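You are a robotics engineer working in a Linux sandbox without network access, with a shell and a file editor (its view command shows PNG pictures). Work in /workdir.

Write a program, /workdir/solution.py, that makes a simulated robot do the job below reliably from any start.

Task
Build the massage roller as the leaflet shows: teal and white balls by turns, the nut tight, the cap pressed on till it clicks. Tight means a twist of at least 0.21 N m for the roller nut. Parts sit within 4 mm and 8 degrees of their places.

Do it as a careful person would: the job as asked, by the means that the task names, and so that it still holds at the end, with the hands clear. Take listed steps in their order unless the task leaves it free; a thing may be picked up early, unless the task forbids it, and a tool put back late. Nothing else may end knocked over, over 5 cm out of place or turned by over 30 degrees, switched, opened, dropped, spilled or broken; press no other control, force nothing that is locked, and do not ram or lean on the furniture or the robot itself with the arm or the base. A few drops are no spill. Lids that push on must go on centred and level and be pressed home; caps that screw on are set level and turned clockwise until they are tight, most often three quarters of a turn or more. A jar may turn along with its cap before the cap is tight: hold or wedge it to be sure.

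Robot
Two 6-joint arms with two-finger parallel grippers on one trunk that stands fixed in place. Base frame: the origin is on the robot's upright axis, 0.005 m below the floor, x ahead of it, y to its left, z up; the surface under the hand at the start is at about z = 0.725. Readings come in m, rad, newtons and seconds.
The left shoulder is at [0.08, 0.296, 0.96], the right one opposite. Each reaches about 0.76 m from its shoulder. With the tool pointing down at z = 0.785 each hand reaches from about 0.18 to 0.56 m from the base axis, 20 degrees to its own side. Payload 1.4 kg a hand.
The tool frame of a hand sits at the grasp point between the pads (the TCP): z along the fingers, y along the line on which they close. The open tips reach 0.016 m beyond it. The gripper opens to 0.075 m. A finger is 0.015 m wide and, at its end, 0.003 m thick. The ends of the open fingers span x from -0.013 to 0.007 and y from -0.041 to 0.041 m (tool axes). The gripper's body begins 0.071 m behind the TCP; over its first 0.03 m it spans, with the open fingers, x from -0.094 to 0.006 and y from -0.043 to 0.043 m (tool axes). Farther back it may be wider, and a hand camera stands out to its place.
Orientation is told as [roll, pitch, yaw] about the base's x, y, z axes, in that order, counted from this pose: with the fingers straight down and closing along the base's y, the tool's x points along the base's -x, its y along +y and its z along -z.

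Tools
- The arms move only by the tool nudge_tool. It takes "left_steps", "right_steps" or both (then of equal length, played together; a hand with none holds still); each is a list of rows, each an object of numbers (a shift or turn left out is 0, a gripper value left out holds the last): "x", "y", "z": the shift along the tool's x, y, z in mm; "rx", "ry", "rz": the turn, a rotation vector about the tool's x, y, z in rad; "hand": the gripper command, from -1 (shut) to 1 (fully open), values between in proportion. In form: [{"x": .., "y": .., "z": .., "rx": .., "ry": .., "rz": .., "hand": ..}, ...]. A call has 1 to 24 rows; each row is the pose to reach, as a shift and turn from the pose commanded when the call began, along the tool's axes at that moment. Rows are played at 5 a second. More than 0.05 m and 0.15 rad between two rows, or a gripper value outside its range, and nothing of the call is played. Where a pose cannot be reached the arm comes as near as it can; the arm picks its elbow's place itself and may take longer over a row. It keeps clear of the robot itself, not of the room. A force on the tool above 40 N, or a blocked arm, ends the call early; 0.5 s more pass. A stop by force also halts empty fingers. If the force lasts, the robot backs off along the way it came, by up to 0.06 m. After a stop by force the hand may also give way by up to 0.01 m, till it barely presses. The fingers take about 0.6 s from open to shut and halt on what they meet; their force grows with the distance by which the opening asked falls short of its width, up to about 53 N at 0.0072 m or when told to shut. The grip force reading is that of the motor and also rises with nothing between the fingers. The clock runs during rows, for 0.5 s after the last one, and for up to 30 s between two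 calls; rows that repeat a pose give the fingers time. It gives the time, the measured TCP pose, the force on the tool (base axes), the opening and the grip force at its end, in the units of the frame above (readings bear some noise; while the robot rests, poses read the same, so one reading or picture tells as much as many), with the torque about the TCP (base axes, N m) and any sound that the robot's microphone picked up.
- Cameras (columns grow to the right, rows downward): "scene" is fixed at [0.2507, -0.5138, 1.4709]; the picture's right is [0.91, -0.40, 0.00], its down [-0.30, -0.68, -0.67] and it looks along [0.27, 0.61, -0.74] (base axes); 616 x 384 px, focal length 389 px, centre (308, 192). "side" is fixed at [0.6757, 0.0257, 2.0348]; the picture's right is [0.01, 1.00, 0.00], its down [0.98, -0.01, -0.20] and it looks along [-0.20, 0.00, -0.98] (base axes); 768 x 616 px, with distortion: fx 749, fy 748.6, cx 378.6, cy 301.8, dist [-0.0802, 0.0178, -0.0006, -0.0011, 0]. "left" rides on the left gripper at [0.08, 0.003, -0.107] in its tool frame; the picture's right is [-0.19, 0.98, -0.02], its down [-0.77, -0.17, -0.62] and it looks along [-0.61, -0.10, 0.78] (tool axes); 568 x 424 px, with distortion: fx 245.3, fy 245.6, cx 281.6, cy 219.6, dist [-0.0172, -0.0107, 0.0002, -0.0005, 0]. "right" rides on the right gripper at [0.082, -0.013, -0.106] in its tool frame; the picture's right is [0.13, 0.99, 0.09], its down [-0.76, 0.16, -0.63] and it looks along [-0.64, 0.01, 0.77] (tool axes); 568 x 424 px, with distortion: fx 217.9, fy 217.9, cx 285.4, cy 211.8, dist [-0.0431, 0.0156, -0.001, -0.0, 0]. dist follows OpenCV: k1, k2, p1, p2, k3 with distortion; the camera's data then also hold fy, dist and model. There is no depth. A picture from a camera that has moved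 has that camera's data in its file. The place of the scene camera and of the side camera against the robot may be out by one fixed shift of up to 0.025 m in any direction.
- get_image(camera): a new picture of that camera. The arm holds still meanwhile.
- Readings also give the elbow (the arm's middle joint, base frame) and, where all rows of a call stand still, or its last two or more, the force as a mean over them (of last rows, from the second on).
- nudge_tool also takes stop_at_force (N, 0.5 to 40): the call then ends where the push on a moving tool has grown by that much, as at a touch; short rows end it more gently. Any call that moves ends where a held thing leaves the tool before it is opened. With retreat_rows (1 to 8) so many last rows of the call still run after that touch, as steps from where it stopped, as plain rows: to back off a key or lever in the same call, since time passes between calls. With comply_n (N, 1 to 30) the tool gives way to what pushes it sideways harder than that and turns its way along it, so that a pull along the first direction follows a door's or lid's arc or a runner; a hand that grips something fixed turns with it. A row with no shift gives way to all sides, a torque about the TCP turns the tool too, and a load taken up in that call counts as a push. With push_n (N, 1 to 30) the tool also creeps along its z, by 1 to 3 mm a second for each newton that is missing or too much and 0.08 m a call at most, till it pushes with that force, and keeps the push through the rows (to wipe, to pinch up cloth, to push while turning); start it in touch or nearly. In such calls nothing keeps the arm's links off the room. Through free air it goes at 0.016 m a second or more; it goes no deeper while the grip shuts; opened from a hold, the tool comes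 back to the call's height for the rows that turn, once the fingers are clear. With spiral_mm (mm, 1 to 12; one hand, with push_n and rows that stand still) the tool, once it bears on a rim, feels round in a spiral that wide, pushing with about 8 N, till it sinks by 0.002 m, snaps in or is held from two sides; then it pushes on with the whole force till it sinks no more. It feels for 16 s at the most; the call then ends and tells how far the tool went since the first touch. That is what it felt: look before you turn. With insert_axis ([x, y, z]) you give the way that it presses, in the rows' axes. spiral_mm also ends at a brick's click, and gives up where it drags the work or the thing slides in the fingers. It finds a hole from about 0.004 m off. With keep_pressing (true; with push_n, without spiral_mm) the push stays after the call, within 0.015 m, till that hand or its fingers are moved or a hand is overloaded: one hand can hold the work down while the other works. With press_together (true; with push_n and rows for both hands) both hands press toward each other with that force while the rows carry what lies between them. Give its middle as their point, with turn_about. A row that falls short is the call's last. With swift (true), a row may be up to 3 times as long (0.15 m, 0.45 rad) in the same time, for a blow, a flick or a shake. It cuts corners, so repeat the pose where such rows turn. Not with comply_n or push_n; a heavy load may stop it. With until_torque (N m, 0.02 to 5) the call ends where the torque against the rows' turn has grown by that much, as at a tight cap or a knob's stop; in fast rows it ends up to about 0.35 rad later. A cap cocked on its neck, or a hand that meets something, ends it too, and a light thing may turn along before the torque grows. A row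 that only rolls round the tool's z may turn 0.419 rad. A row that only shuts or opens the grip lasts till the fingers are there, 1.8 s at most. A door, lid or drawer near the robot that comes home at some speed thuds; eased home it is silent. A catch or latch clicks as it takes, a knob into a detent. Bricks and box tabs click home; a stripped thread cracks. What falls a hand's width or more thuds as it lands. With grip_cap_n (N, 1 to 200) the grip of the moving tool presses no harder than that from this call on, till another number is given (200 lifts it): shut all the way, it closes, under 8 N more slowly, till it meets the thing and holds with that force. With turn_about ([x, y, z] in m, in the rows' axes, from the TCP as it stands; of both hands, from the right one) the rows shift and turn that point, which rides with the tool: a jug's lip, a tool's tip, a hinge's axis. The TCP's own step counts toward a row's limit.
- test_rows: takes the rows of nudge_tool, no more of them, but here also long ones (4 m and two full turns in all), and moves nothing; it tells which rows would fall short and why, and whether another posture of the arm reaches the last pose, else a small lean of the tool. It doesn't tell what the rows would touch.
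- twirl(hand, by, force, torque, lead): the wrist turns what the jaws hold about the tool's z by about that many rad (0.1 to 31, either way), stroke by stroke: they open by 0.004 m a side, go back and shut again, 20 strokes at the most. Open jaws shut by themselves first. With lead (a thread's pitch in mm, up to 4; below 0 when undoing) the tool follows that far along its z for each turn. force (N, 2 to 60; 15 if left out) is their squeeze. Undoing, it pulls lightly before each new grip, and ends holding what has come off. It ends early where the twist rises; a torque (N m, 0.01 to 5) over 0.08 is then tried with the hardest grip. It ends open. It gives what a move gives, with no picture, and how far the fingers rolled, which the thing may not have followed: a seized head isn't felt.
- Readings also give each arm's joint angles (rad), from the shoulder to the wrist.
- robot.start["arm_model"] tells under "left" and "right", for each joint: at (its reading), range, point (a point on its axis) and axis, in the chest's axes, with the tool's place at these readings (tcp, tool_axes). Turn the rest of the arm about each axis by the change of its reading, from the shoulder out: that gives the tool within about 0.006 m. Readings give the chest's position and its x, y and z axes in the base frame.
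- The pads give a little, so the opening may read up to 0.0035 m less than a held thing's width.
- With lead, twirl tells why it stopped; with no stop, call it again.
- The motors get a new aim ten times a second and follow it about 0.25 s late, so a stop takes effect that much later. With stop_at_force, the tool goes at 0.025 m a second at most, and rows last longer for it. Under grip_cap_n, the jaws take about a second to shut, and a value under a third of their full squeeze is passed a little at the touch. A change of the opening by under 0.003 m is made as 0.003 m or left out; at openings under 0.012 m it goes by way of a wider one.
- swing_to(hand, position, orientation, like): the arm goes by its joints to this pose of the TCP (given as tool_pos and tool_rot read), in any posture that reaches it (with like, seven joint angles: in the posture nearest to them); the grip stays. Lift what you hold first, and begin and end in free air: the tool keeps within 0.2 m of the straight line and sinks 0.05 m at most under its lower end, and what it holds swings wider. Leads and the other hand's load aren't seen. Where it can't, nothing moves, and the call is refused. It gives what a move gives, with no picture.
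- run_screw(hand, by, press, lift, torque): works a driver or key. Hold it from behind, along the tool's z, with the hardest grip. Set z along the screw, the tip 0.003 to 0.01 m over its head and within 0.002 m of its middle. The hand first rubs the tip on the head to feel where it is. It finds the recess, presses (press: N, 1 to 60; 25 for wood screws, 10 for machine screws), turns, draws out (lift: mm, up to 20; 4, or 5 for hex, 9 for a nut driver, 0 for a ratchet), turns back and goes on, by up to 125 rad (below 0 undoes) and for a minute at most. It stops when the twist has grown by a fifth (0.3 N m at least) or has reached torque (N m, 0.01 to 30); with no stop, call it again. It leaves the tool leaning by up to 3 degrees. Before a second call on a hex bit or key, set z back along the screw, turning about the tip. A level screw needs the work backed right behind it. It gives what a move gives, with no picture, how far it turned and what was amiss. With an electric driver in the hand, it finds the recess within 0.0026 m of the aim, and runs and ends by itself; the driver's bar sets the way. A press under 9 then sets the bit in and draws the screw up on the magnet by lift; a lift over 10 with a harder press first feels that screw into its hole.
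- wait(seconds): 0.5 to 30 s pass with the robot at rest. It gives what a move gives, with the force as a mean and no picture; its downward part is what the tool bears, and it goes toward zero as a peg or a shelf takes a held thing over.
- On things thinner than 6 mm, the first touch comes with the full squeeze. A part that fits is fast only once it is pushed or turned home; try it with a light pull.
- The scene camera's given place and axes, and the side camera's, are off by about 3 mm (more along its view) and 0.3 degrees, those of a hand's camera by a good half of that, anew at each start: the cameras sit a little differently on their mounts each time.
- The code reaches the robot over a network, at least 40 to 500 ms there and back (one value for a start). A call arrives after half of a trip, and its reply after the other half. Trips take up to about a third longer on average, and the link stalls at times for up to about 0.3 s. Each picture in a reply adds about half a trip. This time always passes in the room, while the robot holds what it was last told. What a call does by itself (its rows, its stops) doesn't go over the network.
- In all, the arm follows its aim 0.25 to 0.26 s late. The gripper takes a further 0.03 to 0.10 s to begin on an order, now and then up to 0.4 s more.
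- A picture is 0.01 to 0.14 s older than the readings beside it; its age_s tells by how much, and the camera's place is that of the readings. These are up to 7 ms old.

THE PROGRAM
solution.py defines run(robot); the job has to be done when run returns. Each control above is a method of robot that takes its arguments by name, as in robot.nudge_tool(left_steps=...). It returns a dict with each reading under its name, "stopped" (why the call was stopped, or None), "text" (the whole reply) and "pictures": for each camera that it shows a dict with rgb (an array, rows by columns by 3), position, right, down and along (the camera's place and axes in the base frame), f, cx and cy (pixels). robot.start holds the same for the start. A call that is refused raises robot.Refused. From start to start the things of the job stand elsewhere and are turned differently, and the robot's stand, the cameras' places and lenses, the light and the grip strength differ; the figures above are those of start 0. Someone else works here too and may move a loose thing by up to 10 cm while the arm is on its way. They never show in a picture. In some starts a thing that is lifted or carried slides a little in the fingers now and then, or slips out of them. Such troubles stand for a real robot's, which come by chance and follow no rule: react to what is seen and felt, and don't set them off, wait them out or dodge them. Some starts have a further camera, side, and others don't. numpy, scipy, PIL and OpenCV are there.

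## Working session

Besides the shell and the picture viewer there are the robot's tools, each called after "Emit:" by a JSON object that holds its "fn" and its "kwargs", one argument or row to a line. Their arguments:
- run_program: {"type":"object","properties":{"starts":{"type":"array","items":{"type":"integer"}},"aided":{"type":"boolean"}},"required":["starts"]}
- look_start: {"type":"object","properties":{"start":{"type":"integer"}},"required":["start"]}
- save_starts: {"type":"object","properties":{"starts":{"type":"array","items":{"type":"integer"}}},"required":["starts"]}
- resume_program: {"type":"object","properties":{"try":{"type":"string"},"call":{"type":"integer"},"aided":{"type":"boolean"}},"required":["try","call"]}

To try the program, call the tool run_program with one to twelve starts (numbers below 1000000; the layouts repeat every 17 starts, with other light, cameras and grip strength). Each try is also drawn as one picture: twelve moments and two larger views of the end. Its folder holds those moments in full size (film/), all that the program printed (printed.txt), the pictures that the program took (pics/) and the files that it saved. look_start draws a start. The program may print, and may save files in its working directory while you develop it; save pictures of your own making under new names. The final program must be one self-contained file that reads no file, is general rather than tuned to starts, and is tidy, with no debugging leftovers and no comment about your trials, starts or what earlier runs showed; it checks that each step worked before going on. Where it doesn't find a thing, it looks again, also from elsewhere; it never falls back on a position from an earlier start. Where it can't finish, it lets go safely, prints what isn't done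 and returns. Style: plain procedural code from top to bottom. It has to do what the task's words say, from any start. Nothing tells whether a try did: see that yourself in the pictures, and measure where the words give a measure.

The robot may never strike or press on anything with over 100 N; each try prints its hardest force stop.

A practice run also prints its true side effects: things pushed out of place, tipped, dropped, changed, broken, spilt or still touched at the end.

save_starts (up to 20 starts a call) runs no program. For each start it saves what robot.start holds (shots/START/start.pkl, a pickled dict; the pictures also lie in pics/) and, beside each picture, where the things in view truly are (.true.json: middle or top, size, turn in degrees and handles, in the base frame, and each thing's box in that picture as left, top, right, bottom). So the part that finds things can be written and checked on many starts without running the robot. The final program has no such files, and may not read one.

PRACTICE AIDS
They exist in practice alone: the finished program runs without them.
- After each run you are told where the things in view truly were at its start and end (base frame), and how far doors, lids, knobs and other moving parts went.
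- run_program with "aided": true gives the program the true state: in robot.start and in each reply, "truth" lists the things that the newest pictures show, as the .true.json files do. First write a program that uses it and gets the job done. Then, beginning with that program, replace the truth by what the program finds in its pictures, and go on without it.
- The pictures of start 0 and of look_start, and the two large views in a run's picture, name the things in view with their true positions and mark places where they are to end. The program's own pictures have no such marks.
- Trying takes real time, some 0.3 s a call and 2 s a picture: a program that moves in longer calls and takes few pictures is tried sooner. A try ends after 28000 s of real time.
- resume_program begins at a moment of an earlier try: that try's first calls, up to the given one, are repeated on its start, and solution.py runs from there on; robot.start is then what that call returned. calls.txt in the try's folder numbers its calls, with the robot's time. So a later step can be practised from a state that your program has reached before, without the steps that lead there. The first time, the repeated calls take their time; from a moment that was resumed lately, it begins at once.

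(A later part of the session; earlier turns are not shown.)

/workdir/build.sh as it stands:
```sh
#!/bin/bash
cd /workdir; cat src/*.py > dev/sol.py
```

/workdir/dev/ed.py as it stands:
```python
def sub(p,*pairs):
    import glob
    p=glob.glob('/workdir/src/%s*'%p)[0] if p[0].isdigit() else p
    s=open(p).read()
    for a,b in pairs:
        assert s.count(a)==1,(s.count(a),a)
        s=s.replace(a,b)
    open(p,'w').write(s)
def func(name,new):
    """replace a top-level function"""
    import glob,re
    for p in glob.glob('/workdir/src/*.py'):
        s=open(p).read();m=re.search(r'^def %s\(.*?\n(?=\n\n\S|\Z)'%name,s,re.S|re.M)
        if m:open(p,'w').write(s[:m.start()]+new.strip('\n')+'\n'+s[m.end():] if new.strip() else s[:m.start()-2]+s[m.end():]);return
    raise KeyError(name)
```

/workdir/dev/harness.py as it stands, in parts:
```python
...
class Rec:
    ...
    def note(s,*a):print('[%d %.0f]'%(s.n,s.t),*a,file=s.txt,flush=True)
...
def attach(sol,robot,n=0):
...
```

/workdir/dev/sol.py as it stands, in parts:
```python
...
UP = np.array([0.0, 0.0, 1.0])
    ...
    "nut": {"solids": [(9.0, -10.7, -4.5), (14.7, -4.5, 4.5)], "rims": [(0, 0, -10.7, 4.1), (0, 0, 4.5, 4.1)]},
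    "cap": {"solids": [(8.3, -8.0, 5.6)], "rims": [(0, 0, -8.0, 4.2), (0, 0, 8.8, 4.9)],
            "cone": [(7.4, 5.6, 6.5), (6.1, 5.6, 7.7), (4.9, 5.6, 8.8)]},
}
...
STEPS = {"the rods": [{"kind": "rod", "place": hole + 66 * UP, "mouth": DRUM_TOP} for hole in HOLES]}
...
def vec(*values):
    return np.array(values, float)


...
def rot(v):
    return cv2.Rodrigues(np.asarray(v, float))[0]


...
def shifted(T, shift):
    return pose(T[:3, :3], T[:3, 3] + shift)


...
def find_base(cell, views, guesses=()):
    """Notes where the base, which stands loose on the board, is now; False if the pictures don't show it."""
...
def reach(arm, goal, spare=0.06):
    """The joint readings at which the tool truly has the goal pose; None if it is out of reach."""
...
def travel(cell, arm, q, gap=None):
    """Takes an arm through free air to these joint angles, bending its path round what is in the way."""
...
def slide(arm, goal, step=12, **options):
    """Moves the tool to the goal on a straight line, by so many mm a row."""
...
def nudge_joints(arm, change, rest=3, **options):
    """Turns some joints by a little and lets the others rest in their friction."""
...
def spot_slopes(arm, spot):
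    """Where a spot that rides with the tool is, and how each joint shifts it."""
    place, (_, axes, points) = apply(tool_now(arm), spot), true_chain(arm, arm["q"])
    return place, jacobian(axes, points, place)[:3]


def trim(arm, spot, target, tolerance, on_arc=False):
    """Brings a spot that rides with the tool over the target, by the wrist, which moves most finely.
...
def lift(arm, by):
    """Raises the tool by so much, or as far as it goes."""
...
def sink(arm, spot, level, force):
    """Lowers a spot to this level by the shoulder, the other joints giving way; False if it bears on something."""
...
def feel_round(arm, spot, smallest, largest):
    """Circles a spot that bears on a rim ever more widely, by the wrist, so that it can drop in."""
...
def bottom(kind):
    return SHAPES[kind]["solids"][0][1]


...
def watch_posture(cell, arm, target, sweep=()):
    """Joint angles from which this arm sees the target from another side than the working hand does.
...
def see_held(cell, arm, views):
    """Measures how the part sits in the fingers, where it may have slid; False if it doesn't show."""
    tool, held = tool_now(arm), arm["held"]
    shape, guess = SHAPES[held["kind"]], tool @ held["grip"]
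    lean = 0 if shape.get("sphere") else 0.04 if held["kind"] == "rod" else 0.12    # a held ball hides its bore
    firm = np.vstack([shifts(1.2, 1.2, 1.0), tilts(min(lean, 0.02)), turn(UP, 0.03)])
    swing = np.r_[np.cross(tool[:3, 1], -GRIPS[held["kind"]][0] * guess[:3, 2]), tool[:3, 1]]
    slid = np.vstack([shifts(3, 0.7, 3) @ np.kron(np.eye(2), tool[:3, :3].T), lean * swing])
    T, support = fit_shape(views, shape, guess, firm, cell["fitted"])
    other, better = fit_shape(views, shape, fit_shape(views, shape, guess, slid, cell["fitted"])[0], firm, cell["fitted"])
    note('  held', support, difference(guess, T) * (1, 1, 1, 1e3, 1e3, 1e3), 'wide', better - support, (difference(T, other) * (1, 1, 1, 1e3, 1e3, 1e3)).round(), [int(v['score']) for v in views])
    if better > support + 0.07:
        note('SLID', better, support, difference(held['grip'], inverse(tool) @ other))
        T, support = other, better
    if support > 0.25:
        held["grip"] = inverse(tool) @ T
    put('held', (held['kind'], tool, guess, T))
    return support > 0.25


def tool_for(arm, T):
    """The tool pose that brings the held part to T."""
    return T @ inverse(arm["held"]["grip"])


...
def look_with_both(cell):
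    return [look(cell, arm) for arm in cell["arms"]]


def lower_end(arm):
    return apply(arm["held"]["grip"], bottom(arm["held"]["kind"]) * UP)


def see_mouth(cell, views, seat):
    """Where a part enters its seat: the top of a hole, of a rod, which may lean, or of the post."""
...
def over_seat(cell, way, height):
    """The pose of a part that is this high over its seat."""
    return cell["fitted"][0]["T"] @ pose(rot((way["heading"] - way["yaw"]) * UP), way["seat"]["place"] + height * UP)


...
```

View /workdir/v/a.png

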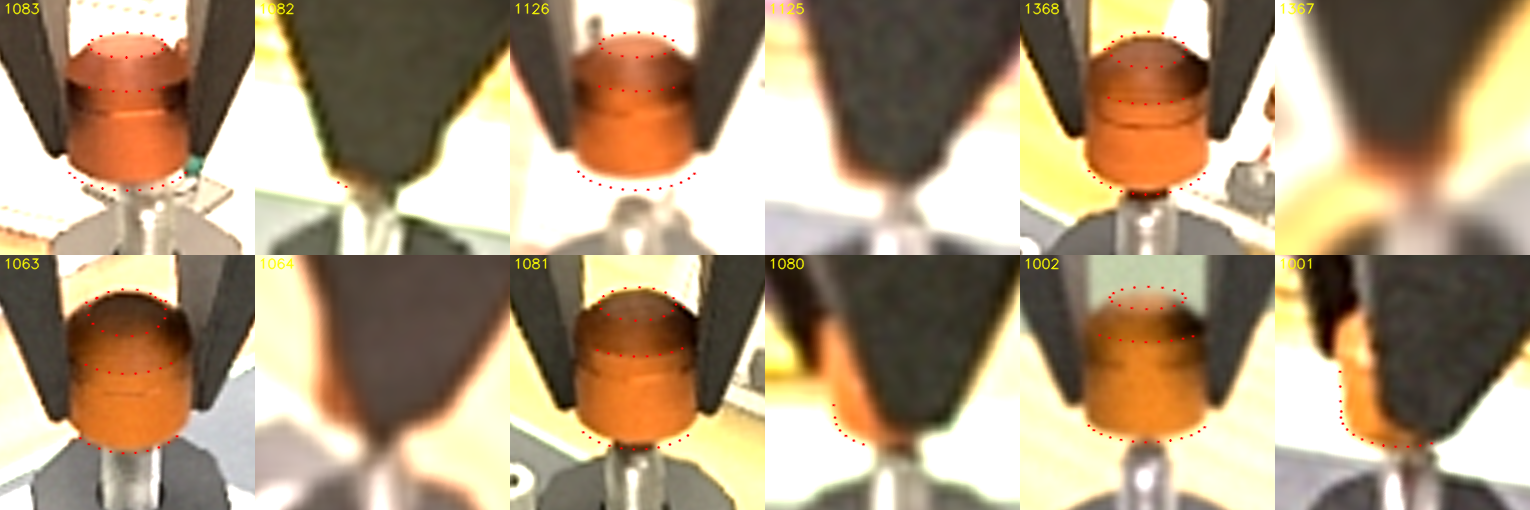

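```bash
cd /workdir && python3 - <<'E'
import sys;sys.path.insert(0,'dev')
from ed import *
sub('00',('[(8.3, -8.0, 5.6)], "rims": [(0, 0, -8.0, 4.2), (0, 0, 8.8, 4.9)]','[(8.3, -8.0, 5.1)], "rims": [(0, 0, -8.0, 4.2), (0, 0, 8.3, 4.9)]'),('[(7.4, 5.6, 6.5), (6.1, 5.6, 7.7), (4.9, 5.6, 8.8)]','[(7.4, 5.1, 6.0), (6.1, 5.1, 7.2), (4.9, 5.1, 8.3)]'))
sub('70',('''    lean = 0 if shape.get("sphere") else 0.04 if held["kind"] == "rod" else 0.12    # a held ball hides its bore
''','''    lean = {"rod": 0.04, "disc": 0.12, "washer": 0.12, "nut": 0.12}.get(held["kind"], 0)    # the others' doesn't show
'''))
E
./build.sh; cat > solution.py <<'E'
import sys,os,resource;sys.path.insert(0,'/workdir/dev')
import harness,sol
from sol import *
def v0(arm,level,sways=((1.2,3),(3,5))):
    for k,sway in enumerate(sways):
        if sink(arm, lower_end(arm), level, 2.3):return k
        feel_round(arm, lower_end(arm), *sway)
    return 2 if sink(arm, lower_end(arm), level, 4) else 9
def v2(arm,level):return v0(arm,level,((2,6),(6,10)))
def v1(arm,level):
    if sink(arm, lower_end(arm), level, 1.2):return 0
    res=9
    arm['press']=2.0;nudge_joints(arm,vec(0,1e-5,0,0,0,0),0)
    for k,sway in enumerate(((1.5,4.5),(4.5,8))):
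        feel_round(arm, lower_end(arm), *sway)
        if sink(arm, lower_end(arm), level, 0.3):res=k+1;break
    arm['press']=0.;return res
def trials(cell,way):
    arm,seat=way['arm'],way['seat'];kind=seat['kind']
    watcher, entry = arm["other"], seat["mouth"] - bottom(seat["kind"]) - seat["place"][2]
    travel(cell, arm, reach(arm, tool_for(arm, over_seat(cell, way, entry + 25)), 0.01))
    travel(cell, watcher, watch_posture(cell, watcher, over_seat(cell, way, seat["mouth"] - seat["place"][2])[:3, 3]), 75)
    views=sol.look_with_both(cell);see_held(cell,arm,views);find_base(cell,views)
    for k in range(6):
      for f in(v0,v1,v2):
        off=rot((way['heading']+k*np.pi/3)*UP)@vec({'cap':2.3,'rod':3.3}.get(kind,3),0,0)
        slide(arm, shifted(tool_for(arm, over_seat(cell, way, entry + 7)),off), 5)
        views=sol.look_with_both(cell);mouth=see_mouth(cell,views,seat)
        trim(arm,lower_end(arm),mouth+off,.6,True)
        r=f(arm,mouth[2]-6.5)
        sol.note('TRIAL',kind.split()[-1],k,f.__name__,r,(spot_slopes(arm,lower_end(arm))[0]-mouth)@rot(way['heading']*UP))
        lift(arm, seat["mouth"] + 22 - spot_slopes(arm, lower_end(arm))[0][2])
    return real(cell,way)
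real=sol.enter
def run(robot):
    R=harness.attach(sol,robot)
    S=dict(STEPS);STEPS.clear();STEPS['c']=S['the cap'];STEPS['r']=S['the rods'][3:];STEPS['b']=S['layer 1 of the balls'][3:]
    STEPS['c']=STEPS.pop('c')
    sol.enter=trials;sol.run(R)
E
```

```text
(no output)
```

Emit:
{"fn": "run_program", "kwargs": {
  "starts": [4,12]
}}

```text
start 4: the program ran to its end; ended at 2882 s after 1257 calls; force stops 0; side effects: none; picture: runs/024_start4/film.png
truly, at the start (base frame, m): steel rod middle [0.641, 0.116, 0.772], turned 61.0 degrees; steel rod middle [0.651, 0.084, 0.772], turned -62.0 degrees; steel rod middle [0.672, 0.026, 0.772], turned 153.0 degrees; steel rod middle [0.646, -0.037, 0.772], turned -82.0 degrees; massage ball middle [0.55, 0.14, 0.733], turned 111.0 degrees; massage ball middle [0.475, -0.387, 0.725], turned 23.0 degrees; massage ball middle [0.508, 0.085, 0.733], turned 82.0 degrees; massage ball middle [0.414, 0.046, 0.733], turned 10.0 degrees; massage ball middle [0.521, 0.02, 0.733], turned 37.0 degrees; massage ball middle [0.484, -0.239, 0.733], turned 167.0 degrees; massage ball middle [0.33, -0.303, 0.725], turned 73.0 degrees; massage ball middle [0.422, -0.279, 0.733], turned -8.0 degrees; massage ball middle [0.43, 0.087, 0.733], turned -34.0 degrees; massage ball middle [0.442, 0.137, 0.733], turned 33.0 degrees; massage ball middle [0.516, -0.193, 0.733], turned -105.0 degrees; massage ball middle [0.345, -0.243, 0.725], turned 132.0 degrees
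truly, at the end (base frame, m): steel rod middle [0.645, 0.115, 0.772], turned 61.0 degrees; steel rod middle [0.654, 0.083, 0.772], turned -62.0 degrees; steel rod middle [0.675, 0.025, 0.772], turned 153.0 degrees; steel rod middle [0.458, -0.052, 0.788], turned -118.0 degrees; massage ball middle [0.456, -0.054, 0.765], turned 59.0 degrees; massage ball middle [0.475, -0.387, 0.725], turned 23.0 degrees; massage ball middle [0.511, 0.085, 0.733], turned 82.0 degrees; massage ball middle [0.418, 0.045, 0.733], turned 9.0 degrees; massage ball middle [0.525, 0.019, 0.733], turned 37.0 degrees; massage ball middle [0.488, -0.24, 0.733], turned 167.0 degrees; massage ball middle [0.33, -0.303, 0.725], turned 73.0 degrees; massage ball middle [0.426, -0.28, 0.733], turned -8.0 degrees; massage ball middle [0.434, 0.086, 0.733], turned -34.0 degrees; massage ball middle [0.445, 0.137, 0.733], turned 33.0 degrees; massage ball middle [0.519, -0.229, 0.733], turned 152.0 degrees; massage ball middle [0.345, -0.243, 0.725], turned 132.0 degrees
Not done: c.

start 12: the program ran to its end; ended at 1570 s after 966 calls; force stops 0; side effects: none; picture: runs/024_start12/film.png
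truly, at the start (base frame, m): steel rod middle [0.628, 0.267, 0.78], turned -167.0 degrees; steel rod middle [0.618, 0.24, 0.78], turned -48.0 degrees; steel rod middle [0.614, 0.174, 0.78], turned 178.0 degrees; steel rod middle [0.617, 0.137, 0.78], turned 113.0 degrees; massage ball middle [0.515, 0.326, 0.733], turned -65.0 degrees; massage ball middle [0.474, -0.229, 0.732], turned -161.0 degrees; massage ball middle [0.466, 0.21, 0.74], turned 67.0 degrees; massage ball middle [0.464, -0.123, 0.74], turned 166.0 degrees; massage ball middle [0.401, 0.29, 0.74], turned 97.0 degrees; massage ball middle [0.361, -0.041, 0.74], turned 42.0 degrees; massage ball middle [0.319, -0.207, 0.732], turned -157.0 degrees; massage ball middle [0.442, -0.014, 0.74], turned -133.0 degrees; massage ball middle [0.462, 0.165, 0.74], turned -99.0 degrees; massage ball middle [0.304, -0.057, 0.732], turned -51.0 degrees; massage ball middle [0.38, 0.161, 0.74], turned -11.0 degrees; massage ball middle [0.41, 0.229, 0.74], turned 17.0 degrees
truly, at the end (base frame, m): steel rod middle [0.629, 0.267, 0.78], turned -167.0 degrees; steel rod middle [0.619, 0.239, 0.78], turned -48.0 degrees; steel rod middle [0.507, 0.076, 0.792], turned 144.0 degrees; steel rod middle [0.618, 0.136, 0.78], turned 113.0 degrees; massage ball middle [0.515, 0.326, 0.733], turned -65.0 degrees; massage ball middle [0.474, -0.229, 0.732], turned -161.0 degrees; massage ball middle [0.467, 0.21, 0.74], turned 67.0 degrees; massage ball middle [0.465, -0.123, 0.74], turned 166.0 degrees; massage ball middle [0.402, 0.289, 0.74], turned 97.0 degrees; massage ball middle [0.507, 0.075, 0.768], turned 66.0 degrees; massage ball middle [0.319, -0.207, 0.732], turned -157.0 degrees; massage ball middle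 [0.442, -0.014, 0.74], turned -133.0 degrees; massage ball middle [0.462, 0.164, 0.74], turned -99.0 degrees; massage ball middle [0.304, -0.057, 0.732], turned -51.0 degrees; massage ball middle [0.38, 0.161, 0.74], turned -11.0 degrees; massage ball middle [0.411, 0.228, 0.74], turned 17.0 degrees
The massage roller is built.
```

```bash
cd /workdir && ls runs | tail -12 && wc -l src/*.py && grep TRIAL runs/024_start*/dev.txt | cut -c1-160
```

```text
022_start2
022_start4
023_start1
023_start10
023_start12
023_start16
023_start2
023_start4
023_start5
023_start9
024_start12
024_start4
   67 src/00_head.py
   81 src/10_geom.py
   88 src/20_kin.py
  198 src/30_pictures.py
  143 src/33_shapes.py
  237 src/35_find.py
   94 src/40_arms.py
   72 src/45_look.py
   70 src/47_space.py
  191 src/50_motion.py
   61 src/60_survey.py
  183 src/65_plan.py
  402 src/70_skills.py
 1887 total
runs/024_start12/dev.txt:[61 140] TRIAL rod 0 v0 0 [ 1.34  1.3  -7.51]
runs/024_start12/dev.txt:[75 160] TRIAL rod 0 v1 1 [-1.29  0.84 -9.99]
runs/024_start12/dev.txt:[92 188] TRIAL rod 0 v2 9 [ 6.56  0.93 -0.16]
runs/024_start12/dev.txt:[107 213] TRIAL rod 1 v0 9 [8.32 3.31 0.77]
runs/024_start12/dev.txt:[119 233] TRIAL rod 1 v1 9 [3.08 1.95 0.44]
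runs/024_start12/dev.txt:[134 257] TRIAL rod 1 v2 9 [9.69 3.85 0.32]
runs/024_start12/dev.txt:[146 273] TRIAL rod 2 v0 0 [ 0.81  1.69 -6.97]
runs/024_start12/dev.txt:[160 291] TRIAL rod 2 v1 0 [ 0.34  1.35 -6.15]
runs/024_start12/dev.txt:[174 310] TRIAL rod 2 v2 0 [ 0.5   1.25 -6.59]
runs/024_start12/dev.txt:[186 324] TRIAL rod 3 v0 0 [-0.24  2.35 -7.03]
runs/024_start12/dev.txt:[200 348] TRIAL rod 3 v1 9 [-2.16 -0.92  0.3 ]
runs/024_start12/dev.txt:[214 366] TRIAL rod 3 v2 0 [-0.03  1.17 -6.23]
runs/024_start12/dev.txt:[231 394] TRIAL rod 4 v0 9 [9.64 0.39 0.08]
runs/024_start12/dev.txt:[245 417] TRIAL rod 4 v1 9 [-1.08 -3.59  0.28]
runs/024_start12/dev.txt:[262 444] TRIAL rod 4 v2 9 [11.19 -4.02  0.03]
runs/024_start12/dev.txt:[277 469] TRIAL rod 5 v0 9 [ 8.65 -0.26  0.05]
runs/024_start12/dev.txt:[291 492] TRIAL rod 5 v1 9 [ 3.27 -3.44 -0.23]
runs/024_start12/dev.txt:[306 517] TRIAL rod 5 v2 9 [10.48 -4.39 -0.24]
runs/024_start12/dev.txt:[361 604] TRIAL ball 0 v0 9 [ 7.99  0.73 -0.53]
runs/024_start12/dev.txt:[375 628] TRIAL ball 0 v1 9 [ 6.45  0.11 -0.73]
runs/024_start12/dev.txt:[390 653] TRIAL ball 0 v2 9 [ 8.31 -1.18 -0.99]
runs/024_start12/dev.txt:[404 676] TRIAL ball 1 v0 9 [ 8.89  1.81 -1.6 ]
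runs/024_start12/dev.txt:[416 697] TRIAL ball 1 v1 9 [ 5.97  0.65 -1.04]
runs/024_start12/dev.txt:[431 722] TRIAL ball 1 v2 9 [ 9.42  2.46 -0.79]
runs/024_start12/dev.txt:[443 742] TRIAL ball 2 v0 9 [ 5.71  0.49 -2.16]
runs/024_start12/dev.txt:[456 765] TRIAL ball 2 v1 9 [ 3.98 -0.98 -1.53]
runs/024_start12/dev.txt:[470 788] TRIAL ball 2 v2 9 [ 8.93  1.76 -1.01]
runs/024_start12/dev.txt:[480 801] TRIAL ball 3 v0 0 [-4.97 -1.47 -8.68]
runs/024_start12/dev.txt:[490 814] TRIAL ball 3 v1 0 [-5.08  1.16 -5.94]
runs/024_start12/dev.txt:[504 832] TRIAL ball 3 v2 0 [-4.64 -0.83 -8.33]
runs/024_start12/dev.txt:[520 858] TRIAL ball 4 v0 9 [ 5.91 -1.21 -0.86]
runs/024_start12/dev.txt:[536 885] TRIAL ball 4 v1 9 [ 2.94 -1.75 -1.32]
runs/024_start12/dev.txt:[553 913] TRIAL ball 4 v2 9 [ 6.41 -2.08 -0.94]
runs/024_start12/dev.txt:[569 940] TRIAL ball 5 v0 9 [ 7.04 -1.66 -0.85]
runs/024_start12/dev.txt:[585 966] TRIAL ball 5 v1 9 [ 5.14 -2.42 -1.43]
runs/024_start12/dev.txt:[599 990] TRIAL ball 5 v2 9 [ 8.04 -1.01 -0.94]
runs/024_start12/dev.txt:[659 1083] TRIAL cap 0 v0 2 [  8.29  -0.59 -11.69]
runs/024_start12/dev.txt:[668 1099] TRIAL cap 0 v1 9 [ 1.46 -2.3  -0.72]
runs/024_start12/dev.txt:[680 1120] TRIAL cap 0 v2 2 [ 8.17 -0.66 -8.62]
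runs/024_start12/dev.txt:[695 1145] TRIAL cap 1 v0 9 [ 4.6   1.1  -0.68]
runs/024_start12/dev.txt:[708 1168] TRIAL cap 1 v1 9 [1.09 0.66 0.95]
runs/024_start12/dev.txt:[724 1194] TRIAL cap 1 v2 2 [ 8.92  1.75 -6.78]
runs/024_start12/dev.txt:[740 1221] TRIAL cap 2 v0 9 [ 4.96  2.04 -1.08]
runs/024_start12/dev.txt:[755 1246] TRIAL cap 2 v1 2 [-4.05  2.71 -9.03]
runs/024_start12/dev.txt:[769 1270] TRIAL cap 2 v2 9 [7.69 0.52 0.41]
runs/024_start12/dev.txt:[777 1280] TRIAL cap 3 v0 0 [-2.77  0.72 -8.04]
runs/024_start12/dev.txt:[788 1296] TRIAL cap 3 v1 1 [-3.53  1.65 -7.57]
runs/024_start12/dev.txt:[795 1304] TRIAL cap 3 v2 0 [-3.52  0.46 -7.15]
runs/024_start12/dev.txt:[812 1332] TRIAL cap 4 v0 9 [ 6.5  -2.45 -0.08]
runs/024_start12/dev.txt:[827 1358] TRIAL cap 4 v1 9 [ 0.7  -0.56 -0.13]
runs/024_start12/dev.txt:[844 1385] TRIAL cap 4 v2 2 [  8.3   -1.38 -11.59]
runs/024_start12/dev.txt:[859 1411] TRIAL cap 5 v0 9 [ 7.39 -1.85 -0.47]
runs/024_start12/dev.txt:[874 1436] TRIAL cap 5 v1 9 [ 1.84 -1.22  0.43]
runs/024_start12/dev.txt:[888 1460] TRIAL cap 5 v2 2 [ 7.66 -3.74 -7.45]
runs/024_start4/dev.txt:[65 177] TRIAL rod 0 v0 9 [15.46  2.58 -2.06]
runs/024_start4/dev.txt:[78 206] TRIAL rod 0 v1 9 [ 2.5   0.06 -1.24]
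runs/024_start4/dev.txt:[96 242] TRIAL rod 0 v2 9 [18.86  1.11 -1.58]
runs/024_start4/dev.txt:[115 281] TRIAL rod 1 v0 9 [16.86  4.93 -2.86]
runs/024_start4/dev.txt:[129 311] TRIAL rod 1 v1 9 [ 5.06  1.39 -1.14]
runs/024_start4/dev.txt:[146 345] TRIAL rod 1 v2 9 [18.    2.86 -1.53]
runs/024_start4/dev.txt:[170 392] TRIAL rod 2 v0 9 [18.61  6.2  -3.74]
runs/024_start4/dev.txt:[184 422] TRIAL rod 2 v1 2 [-1.39 -1.09 -6.09]
runs/024_start4/dev.txt:[205 464] TRIAL rod 2 v2 9 [18.18  6.69 -1.53]
runs/024_start4/dev.txt:[218 487] TRIAL rod 3 v0 0 [-0.43 -0.71 -8.79]
runs/024_start4/dev.txt:[233 519] TRIAL rod 3 v1 9 [-2.59 -1.61 -1.03]
runs/024_start4/dev.txt:[244 538] TRIAL rod 3 v2 0 [ 0.48 -0.95 -5.95]
runs/024_start4/dev.txt:[266 582] TRIAL rod 4 v0 9 [20.14 -0.76 -1.7 ]
runs/024_start4/dev.txt:[280 612] TRIAL rod 4 v1 9 [-2.03 -4.34 -3.98]
runs/024_start4/dev.txt:[294 636] TRIAL rod 4 v2 0 [ 1.13 -0.85 -8.28]
runs/024_start4/dev.txt:[307 659] TRIAL rod 5 v0 0 [  1.25   0.42 -12.87]
runs/024_start4/dev.txt:[318 679] TRIAL rod 5 v1 0 [ 1.53 -0.63 -7.09]
runs/024_start4/dev.txt:[328 697] TRIAL rod 5 v2 0 [ 1.34  0.22 -7.22]
runs/024_start4/dev.txt:[390 824] TRIAL ball 0 v0 9 [10.62 -0.59 -3.3 ]
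runs/024_start4/dev.txt:[402 846] TRIAL ball 0 v1 0 [ -0.49  -1.75 -12.12]
runs/024_start4/dev.txt:[422 887] TRIAL ball 0 v2 9 [10.4  -0.1  -3.42]
runs/024_start4/dev.txt:[438 919] TRIAL ball 1 v0 1 [ 10.46   3.23 -14.27]
runs/024_start4/dev.txt:[454 953] TRIAL ball 1 v1 9 [ 6.16  1.32 -2.63]
runs/024_start4/dev.txt:[467 976] TRIAL ball 1 v2 0 [ 1.02  3.64 -8.13]
runs/024_start4/dev.txt:[481 1007] TRIAL ball 2 v0 2 [ 8.41  2.71 -8.42]
runs/024_start4/dev.txt:[495 1036] TRIAL ball 2 v1 9 [ 5.27  0.37 -2.77]
runs/024_start4/dev.txt:[510 1065] TRIAL ball 2 v2 1 [  9.96   2.53 -14.58]
runs/024_start4/dev.txt:[537 1118] TRIAL ball 3 v0 9 [ 9.44  0.82 -3.26]
runs/024_start4/dev.txt:[550 1142] TRIAL ball 3 v1 0 [-5.92 -0.52 -7.07]
runs/024_start4/dev.txt:[561 1162] TRIAL ball 3 v2 0 [-3.82  0.06 -6.37]
runs/024_start4/dev.txt:[573 1183] TRIAL ball 4 v0 0 [-3.63 -2.54 -9.47]
runs/024_start4/dev.txt:[590 1219] TRIAL ball 4 v1 9 [ 5.01 -1.81 -3.58]
runs/024_start4/dev.txt:[598 1233] TRIAL ball 4 v2 0 [-3.11 -2.4  -9.84]
runs/024_start4/dev.txt:[638 1306] TRIAL ball 5 v0 9 [ 8.64 -1.33 -3.63]
runs/024_start4/dev.txt:[649 1326] TRIAL ball 5 v1 0 [-1.86 -3.72 -6.  ]
runs/024_start4/dev.txt:[677 1379] TRIAL ball 5 v2 9 [ 6.81 -3.22 -4.27]
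runs/024_start4/dev.txt:[735 1502] TRIAL cap 0 v0 9 [ 1.1  -0.04 -1.54]
runs/024_start4/dev.txt:[744 1520] TRIAL cap 0 v1 1 [-0.41 -0.27 -7.6 ]
runs/024_start4/dev.txt:[755 1544] TRIAL cap 0 v2 2 [ 0.04 -1.75 -9.46]
runs/024_start4/dev.txt:[761 1555] TRIAL cap 1 v0 0 [ -0.32   2.16 -10.59]
runs/024_start4/dev.txt:[770 1572] TRIAL cap 1 v1 0 [-1.91  5.94 -8.08]
runs/024_start4/dev.txt:[779 1590] TRIAL cap 1 v2 0 [-2.37 11.55 -8.31]
runs/024_start4/dev.txt:[788 1607] TRIAL cap 2 v0 0 [-4.91 12.45 -8.4 ]
runs/024_start4/dev.txt:[797 1624] TRIAL cap 2 v1 0 [-2.44 10.17 -7.04]
runs/024_start4/dev.txt:[807 1643] TRIAL cap 2 v2 0 [-4.19 10.73 -7.21]
runs/024_start4/dev.txt:[816 1660] TRIAL cap 3 v0 0 [-5.97  8.67 -7.25]
runs/024_start4/dev.txt:[826 1680] TRIAL cap 3 v1 0 [-4.    8.92 -7.42]
runs/024_start4/dev.txt:[837 1700] TRIAL cap 3 v2 0 [-2.75  7.57 -6.33]
runs/024_start4/dev.txt:[852 1734] TRIAL cap 4 v0 9 [-6.09  2.15 -4.41]
runs/024_start4/dev.txt:[866 1766] TRIAL cap 4 v1 2 [-8.85 -7.23 -6.04]
runs/024_start4/dev.txt:[882 1801] TRIAL cap 4 v2 9 [ -5.66 -11.2   -5.13]
runs/024_start4/dev.txt:[897 1835] TRIAL cap 5 v0 9 [  0.21 -10.13  -3.13]
runs/024_start4/dev.txt:[910 1862] TRIAL cap 5 v1 1 [ -5.42 -15.44  -6.64]
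runs/024_start4/dev.txt:[924 1894] TRIAL cap 5 v2 9 [ 0.04 -8.59 -2.03]
```

```bash
cd /workdir && cat src/70_skills.py
```

```text
# ---------------------------------------------------------------- taking a part and setting it down

def holding(arm):
    """Whether the fingers stand as far apart as the part is wide that they should hold."""
    return arm["held"] is not None and -5 < arm["gap"] - GRIPS[arm["held"]["kind"]][1] < 1.5


def let_go(arm, spare=6):
    """Opens the fingers a little and draws the hand straight up."""
    press(arm, 0) if arm["press"] else None
    set_gap(arm, max(arm["gap"] + 1.5, 10) + spare)
    arm["held"] = None
    lift(arm, np.clip(195 - tool_now(arm)[2, 3], 40, 110))


def pick_up(cell, way):
    """Takes a loose part, looking at it anew on the way down; False if it isn't there or isn't held."""
    arm, part = way["arm"], way["part"]
    kind, others, T = part["kind"], everything_but(cell, part), way["tool"] @ way["grip"]
    if not travel(cell, arm, reach(arm, shifted(way["tool"], 50 * UP), 0.02), GRIPS[kind][1] + SPARE_GAP):
        return False
    for height in (50, 28, 0):
        views = [look(cell, arm)]
        seen, support = fit_shape(views, SHAPES[kind], T, shifts(1.5, 1.5, 0.4), others)
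        note('pick', height, support, seen[:3, 3] - T[:3, 3], views[0]['score'], has_colour(views, kind, seen))
        if support < (0.33 if height else 0.2):
            lift(arm, 60 - height)
            return False
        T = seen
        goal = T @ inverse(way["grip"])
        if height == 50:
            slide(arm, shifted(goal, 28 * UP), 8)
        elif height == 28:
            trim(arm, 0 * UP, goal[:3, 3], 2.5)
            slide(arm, goal, 8)
            trim(arm, 0 * UP, goal[:3, 3], 1.5)
    set_gap(arm, 0)
    arm["held"] = {"kind": kind, "grip": inverse(tool_now(arm)) @ T}
    note('gap', arm['gap'], arm['held']['grip'][:3, 3] - way['grip'][:3, 3])
    arm["held"]["grip"][1, 3] -= apply(arm["held"]["grip"], GRIPS[kind][0] * UP)[1]
    if not holding(arm):
        let_go(arm)
        return False
    cell["loose"] = [other for other in cell["loose"] if other is not part]
    lift(arm, 70)
    return holding(arm)


def see_held(cell, arm, views):
    """Measures how the part sits in the fingers, where it may have slid; False if it doesn't show."""
    tool, held = tool_now(arm), arm["held"]
    shape, guess = SHAPES[held["kind"]], tool @ held["grip"]
    lean = {"rod": 0.04, "disc": 0.12, "washer": 0.12, "nut": 0.12}.get(held["kind"], 0)    # the others' doesn't show
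    firm = np.vstack([shifts(1.2, 1.2, 1.0), tilts(min(lean, 0.02)), turn(UP, 0.03)])
    swing = np.r_[np.cross(tool[:3, 1], -GRIPS[held["kind"]][0] * guess[:3, 2]), tool[:3, 1]]
    slid = np.vstack([shifts(3, 0.7, 3) @ np.kron(np.eye(2), tool[:3, :3].T), lean * swing])
    T, support = fit_shape(views, shape, guess, firm, cell["fitted"])
    other, better = fit_shape(views, shape, fit_shape(views, shape, guess, slid, cell["fitted"])[0], firm, cell["fitted"])
    note('  held', support, difference(guess, T) * (1, 1, 1, 1e3, 1e3, 1e3), 'wide', better - support, (difference(T, other) * (1, 1, 1, 1e3, 1e3, 1e3)).round(), [int(v['score']) for v in views])
    if better > support + 0.07:
        note('SLID', better, support, difference(held['grip'], inverse(tool) @ other))
        T, support = other, better
    if support > 0.25:
        held["grip"] = inverse(tool) @ T
    put('held', (held['kind'], tool, guess, T))
    return support > 0.25


def tool_for(arm, T):
    """The tool pose that brings the held part to T."""
    return T @ inverse(arm["held"]["grip"])


def set_down(cell, arm, rest=None):
    """Sets the held part down at rest, or else on a free spot, and lets go of it."""
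    kind, grip = arm["held"]["kind"], arm["held"]["grip"]
    if rest is None:
        spheres, random = obstacles(cell, arm), np.random.default_rng(cell["surveys"])
        ways = [way_to_set_down(arm, kind, grip, spheres, random) for _ in range(800)]
        rest = min(filter(None, ways), key=lambda way: way["cost"], default={}).get("rest")
    note('SET DOWN', rest is not None and rest[:3, 2:].T.ravel())
    if rest is None or not travel(cell, arm, reach(arm, shifted(tool_for(arm, rest), 35 * UP), 0.01)):
        return False
    look(cell, arm)
    slide(arm, shifted(tool_for(arm, rest), 5 * UP), 6)
    sink(arm, grip[:3, 3], rest[2, 3] - 0.5, 2)
    let_go(arm, 10)
    return True


# ---------------------------------------------------------------- fitting a part

def look_with_both(cell):
    return [look(cell, arm) for arm in cell["arms"]]


def lower_end(arm):
    return apply(arm["held"]["grip"], bottom(arm["held"]["kind"]) * UP)


def see_mouth(cell, views, seat):
    """Where a part enters its seat: the top of a hole, of a rod, which may lean, or of the post."""
    find_base(cell, views)
    host, mouth = cell["fitted"][0], vec(*seat["place"][:2], seat["mouth"])
    freedom = np.vstack([shifts(0.5, 0.5, 0.3), tilts(0.004)])
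    if "ball" in seat["kind"]:
        top = apply(host["T"], mouth)
        host = min((part for part in cell["fitted"] if part["kind"] == "rod"), key=lambda rod: norm(rod["T"][:3, 3] - top))
        mouth, freedom = 53 * UP, vec((0.9, 0, 0, 0, 0.02, 0), (0, 0.9, 0, -0.02, 0, 0), (0, 0, 0.4, 0, 0, 0))
    others = [part for part in cell["fitted"] if part is not host] + held_parts(cell)
    return apply(fit_shape(views, SHAPES[host["kind"]], host["T"], freedom, others)[0], mouth)


def line_up(cell, arm, seat):
    """Brings the held part's lower end over the seat, as both cameras see it; returns the mouth, or None."""
    tolerance = 1.3 if seat["kind"] == "rod" else 0.6
    for _ in range(3):
        views = look_with_both(cell)
        if not see_held(cell, arm, views):
            return None
        mouth = see_mouth(cell, views, seat)
        before = spot_slopes(arm, lower_end(arm))[0]
        trim(arm, lower_end(arm), mouth, tolerance, True)
        note('trimmed by', spot_slopes(arm, lower_end(arm))[0] - before, 'over', before[2] - mouth[2], 'mouth', mouth)
        if norm(spot_slopes(arm, lower_end(arm))[0] - before) < 2.5 * tolerance:
            break
    return mouth


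def sink_in(arm, level):
    """Lowers the held part's end to this level, feeling for the hole if it comes to bear on its rim."""
    for sway in ((1.2, 3), (3, 5)):
        if sink(arm, lower_end(arm), level, 2.3):
            return True
        note('FEEL', sway, spot_slopes(arm, lower_end(arm))[0])
        feel_round(arm, lower_end(arm), *sway)
    return sink(arm, lower_end(arm), level, 4)


def enter(cell, way):
    """Starts the held part on its seat: into its hole, or over its rod or the post."""
    arm, seat = way["arm"], way["seat"]
    watcher, entry = arm["other"], seat["mouth"] - bottom(seat["kind"]) - seat["place"][2]
    if not travel(cell, arm, reach(arm, tool_for(arm, over_seat(cell, way, entry + 25)), 0.01)):
        return False
    travel(cell, watcher, watch_posture(cell, watcher, over_seat(cell, way, seat["mouth"] - seat["place"][2])[:3, 3]), 75)
    for _ in range(6):
        views = look_with_both(cell)
        if not (holding(arm) and see_held(cell, arm, views) and find_base(cell, views)):
            return False
        slide(arm, tool_for(arm, over_seat(cell, way, entry + 7)), 5)
        mouth = line_up(cell, arm, seat)
        if mouth is not None and sink_in(arm, mouth[2] - 6.5) and holding(arm):
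            see_held(cell, arm, look_with_both(cell))
            miss = spot_slopes(arm, lower_end(arm))[0] - mouth
            note('entered', miss)
            if norm(miss[:2]) < 8 and miss[2] < -4:
                beyond_play = unit(miss * (1, 1, 0)) * max(norm(miss[:2]) - 2.5, 0)
                arm["held"]["grip"] = shifted(arm["held"]["grip"], -beyond_play @ tool_now(arm)[:3, :3])
                return True
        note('RETRY', spot_slopes(arm, lower_end(arm))[0], mouth)
        lift(arm, seat["mouth"] + 22 - spot_slopes(arm, lower_end(arm))[0][2])
    return False


def over_seat(cell, way, height):
    """The pose of a part that is this high over its seat."""
    return cell["fitted"][0]["T"] @ pose(rot((way["heading"] - way["yaw"]) * UP), way["seat"]["place"] + height * UP)


def lower(cell, way):
    """Guides a part that has entered down to its seat; a ball slides the last of the way by itself."""
    arm, kind = way["arm"], way["seat"]["kind"]
    end = way["drop"] if "ball" in kind else 0
    level = way["seat"]["place"][2] + bottom(kind) + end
    if spot_slopes(arm, lower_end(arm))[0][2] > level + 12:
        slide(arm, tool_for(arm, over_seat(cell, way, 17 if kind == "disc" else way["drop"] + 2)), 6, free=False)
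    for twist in (0.06, -0.06, 0.12, -0.12, 0) if kind == "disc" else ():
        if sink(arm, lower_end(arm), level + 3, 3):
            break
        note('TWIST', twist)
        slide(arm, tool_for(arm, changed(over_seat(cell, way, 6), turn(UP, twist)[0])), 3, free=False)
    sink(arm, lower_end(arm), level + 1.5, 3)
    return kind != "disc" or spot_slopes(arm, lower_end(arm))[0][2] < level + 5


def press_till_click(arm):
    """Presses harder and harder, rocking a little toward the end, and listens for the cap's click."""
    heard = ""
    for force in range(5, 33, 3):
        pressing = press(arm, force)
        heard = arm["reply"]["text"]
        if pressing and force > 24:
            pressing = feel_round(arm, FINGERTIPS, 1, 3)
            heard += arm["reply"]["text"]
        note('  press', force, spot_slopes(arm, FINGERTIPS)[0], arm['reply'][arm['hand'] + '_force'], arm['gap'])
        if "snap" in heard or "click" in heard or not pressing:
            break
    press(arm, 0)
    heard += arm["reply"]["text"]
    return "snap" in heard or "click" in heard


def sits(cell, views, way):
    """Whether the pictures show the part on its seat."""
    find_base(cell, views)
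    kind, seated = way["seat"]["kind"], over_seat(cell, way, 0)
    T, support = fit_shape(views, SHAPES[kind], seated, shifts(1.2, 1.2, 1.2), cell["fitted"])
    note('SITS', kind, support, T[:3, 3] - seated[:3, 3])
    return support > 0.35 and norm(T[:3, 3] - seated[:3, 3]) < 3


def fit_part(cell, way):
    """Takes a part to its seat and lets go of it there; True if it is then seen to sit."""
    arm, kind = way["arm"], way["seat"]["kind"]
    if not (pick_up(cell, way) and enter(cell, way)):
        return False
    if not lower(cell, way):
        note('NOT DOWN')
    clicked = kind == "cap" and press_till_click(arm)
    let_go(arm)
    if not (sits(cell, look_with_both(cell), way) or sits(cell, survey(cell), way)):
        return False
    cell["fitted"].append({"kind": kind, "T": over_seat(cell, way, 0), "clicked": clicked})
    return True


# ---------------------------------------------------------------- tightening the nut

TIGHT = 0.4             # N m beyond the twist of the nut running free; 0.21 are asked for
HOLD_DOWN = 16          # N with which the hand presses on the nut, so that the base doesn't turn along


def round_post(arm, nut, pitch, start, end, step):
    """The postures that take a hand, with its fingers about the nut, from one heading to another."""
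    headings = np.linspace(start, end, int(abs(end - start) / step) + 2)[1:]
    path = [reach(arm, grip_pose(nut, tilted(heading, pitch)), 0.01) for heading in headings]
    return [q for q in path if q is not None]


def heading_of(arm):
    x, y = tool_now(arm)[:2, 1]
    return np.arctan2(-x, y)


def see_nut(cell, drop):
    """Measures the nut's place on the post, where it should have come down by drop."""
    views = look_with_both(cell)
    find_base(cell, views)
    *others, nut = cell["fitted"]
    guess = shifted(nut["T"], -min(drop, nut["T"][2, 3] - NUT_DOWN) * UP)
    T, support = fit_shape(views, SHAPES["nut"], guess, shifts(0.5, 0.5, 0.7), others)
    note('NUT', T[:3, 3], support)
    nut["T"][2, 3] = T[2, 3]
    return nut


def stroke(arm, nut, strokes, twists):
    """Grips the nut and turns it clockwise a little at a time; returns how far the twist has risen."""
    set_gap(arm, 0)
    arm["held"] = {"kind": "nut", "grip": inverse(tool_now(arm)) @ nut["T"]}
    heading, risen = heading_of(arm), 0.0
    going = holding(arm) and press(arm, HOLD_DOWN)
    while going and heading > strokes["to"] + 0.05 and risen < TIGHT:
        snug = len(twists) > 5 and twists[-1] - np.median(twists) > 0.1
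        end = max(heading - (0.1 if snug else 0.4), strokes["to"])
        path = round_post(arm, nut, strokes["pitch"], heading, end, 0.04 if snug else 0.11)
        going, heading = bool(path) and follow(arm, path, 1, free=False), end
        twists.append(arm["reply"][arm["hand"] + "_moment"][2])
        risen = twists[-1] - np.median(twists)
        note('  turn', round(heading_of(arm), 2), twists[-1], arm['reply'][arm['hand'] + '_force'], (tool_now(arm) @ arm['held']['grip'])[:3, 3] - nut['T'][:3, 3], arm['gap'])
        going = going and not (snug and min(twists[-4:]) > np.median(twists) + 0.1 and twists[-1] < twists[-4] + 0.1)
    press(arm, 0)
    set_gap(arm, GRIPS["nut"][1] + SPARE_GAP)
    arm["held"] = None
    return risen


def tighten_nut(cell):
    """Runs the nut down stroke by stroke; True once it is tight and is seen to lie on the washer."""
    park(cell)
    nut = cell["fitted"][-1]
    strokes = plan_strokes(cell, nut)
    if strokes is None:
        return False
    arm, pitch, twists, turned = strokes["arm"], strokes["pitch"], [], 0.0
    note('STROKES', arm['hand'], pitch, strokes['from'], strokes['to'])
    watcher, middle = arm["other"], tilted((strokes["from"] + strokes["to"]) / 2, pitch)
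    if not travel(cell, arm, reach(arm, shifted(grip_pose(nut, middle), 40 * UP), 0.01), GRIPS["nut"][1] + SPARE_GAP):
        return False
    sweep = round_post(arm, nut, pitch, strokes["from"] + 0.3, strokes["to"], 0.3)
    travel(cell, watcher, watch_posture(cell, watcher, nut["T"][:3, 3] + 3 * UP, sweep), 75)
    look(cell, arm)
    slide(arm, grip_pose(nut, middle), 8)
    tight = False
    while not tight and len(twists) < 220:
        heading = heading_of(arm)
        back = np.pi / 4 * np.floor((strokes["from"] + 0.15 - heading) / (np.pi / 4))
        path = round_post(arm, nut, pitch, heading, heading + back, 0.12)
        if not (path and follow(arm, path)):
            break
        nut, count = see_nut(cell, THREAD_PITCH * turned / (2 * np.pi)), len(twists)
        trim(arm, 0 * UP, grip_pose(nut, tool_now(arm)[:3, :3])[:3, 3], 1.2)
        mark(cell, 'stroke')
        tight = stroke(arm, nut, strokes, twists) >= TIGHT
        turned = heading + back - heading_of(arm)
        if len(twists) == count:
            break
    lift(arm, 45)
    return tight and see_nut(cell, THREAD_PITCH * turned / (2 * np.pi))["T"][2, 3] < NUT_DOWN + 1.5


# ---------------------------------------------------------------- pressing the cap on

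def press_cap(cell):
    """Sets the shut fingertips on the middle of the cap and presses it home; True if it clicks."""
    park(cell)
    top, options = apply(cell["fitted"][-1]["T"], 8 * UP), []
    for arm, pitch, heading in itertools.product(cell["arms"], (0.3, 0.45, 0.6, 0.75, 0.9), HEADINGS):
        R = tilted(heading, pitch)
        q = reach(arm, pose(R, top + 25 * UP - R @ FINGERTIPS))
        room = 0 if q is None else clearance(arm, q, 1, obstacles(cell, arm))
        options += [(unease(arm, q, room) + pitch, arm, q, R)] if room > 10 else []
    _, arm, above, R = min(options, key=lambda option: option[0], default=(0, arm, None, None))
    for _ in range(4):
        if not travel(cell, arm, above, 0):
            break
        find_base(cell, [look(cell, arm)])
        top = apply(cell["fitted"][-1]["T"], 8 * UP)
        slide(arm, pose(R, top + 8 * UP - R @ FINGERTIPS), 5)
        look(cell, arm)
        trim(arm, FINGERTIPS, top, 0.8, True)
        bears = not sink(arm, FINGERTIPS, top[2] - 7, 2)
        note('ON CAP', arm['hand'], np.arccos(-R[2, 2]), bears, spot_slopes(arm, FINGERTIPS)[0] - top)
        clicked = bears and norm((spot_slopes(arm, FINGERTIPS)[0] - top)[:2]) < 2.5 and press_till_click(arm)
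        lift(arm, 25)
        if clicked:
            return True
    return False


# ---------------------------------------------------------------- the job

def free_hands(cell):
    """Sets down whatever a hand still holds."""
    for arm in cell["arms"]:
        if arm["held"] and arm["gap"] > 3:
            travel(cell, arm["other"], posture(arm["other"], HOME))
            if not set_down(cell, arm):
                let_go(arm)
        arm["held"] = None


def fill_seats(cell, seats):
    """Fits a part to each of these seats; after any mishap it looks the board over again."""
    seats, mishaps = list(seats), 0
    while seats and mishaps < 12:
        park(cell)
        cell['seats'] = seats; mark(cell, 'part')
        way = plan(cell, seats) or plan_relay(cell, seats)
        note('PLAN', way and (way['arm']['hand'], way['part']['kind'], way['part']['T'][:3, 3], way['part']['T'][2, 2], way['seat']['place'] if 'seat' in way else way['rest'][:3, 2:].T.ravel(), vec(way['pitch'], way['yaw'], way.get('heading', 9), way.get('drop', 0), way['cost'])))
        if way and "seat" in way and fit_part(cell, way):
            seats = [seat for seat in seats if seat is not way["seat"]]
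            continue
        if way and "rest" in way and pick_up(cell, way):
            set_down(cell, way["arm"], way["rest"])
        note('MISHAP')
        mishaps += 1
        cell["failed"] += [way["tool"]] if way else []
        free_hands(cell)
        survey(cell)
    return not seats


def build(cell, undone):
    """Goes through the leaflet's steps, striking each off the list as it is done."""
    if not find_board(cell):
        return
    survey(cell)
    for name in list(undone):
        cell['undone'] = undone
        if not fill_seats(cell, STEPS[name]):
            return
        if name == "the nut" and not tighten_nut(cell):
            return
        if name == "the cap" and not (cell["fitted"][-1]["clicked"] or press_cap(cell)):
            return
        undone.remove(name)


def run(robot):
    left, right = make_arm(robot, "left"), make_arm(robot, "right")
    left["other"], right["other"] = right, left
    cell = {"robot": robot, "arms": [left, right], "surveys": 0, "failed": [],
            "fitted": [{"kind": "base", "T": np.eye(4)}], "loose": []}
    undone = list(STEPS)
    build(cell, undone)
    free_hands(cell)
    park(cell)
    print("Not done: " + ", ".join(undone) + "." if undone else "The massage roller is built.")
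```

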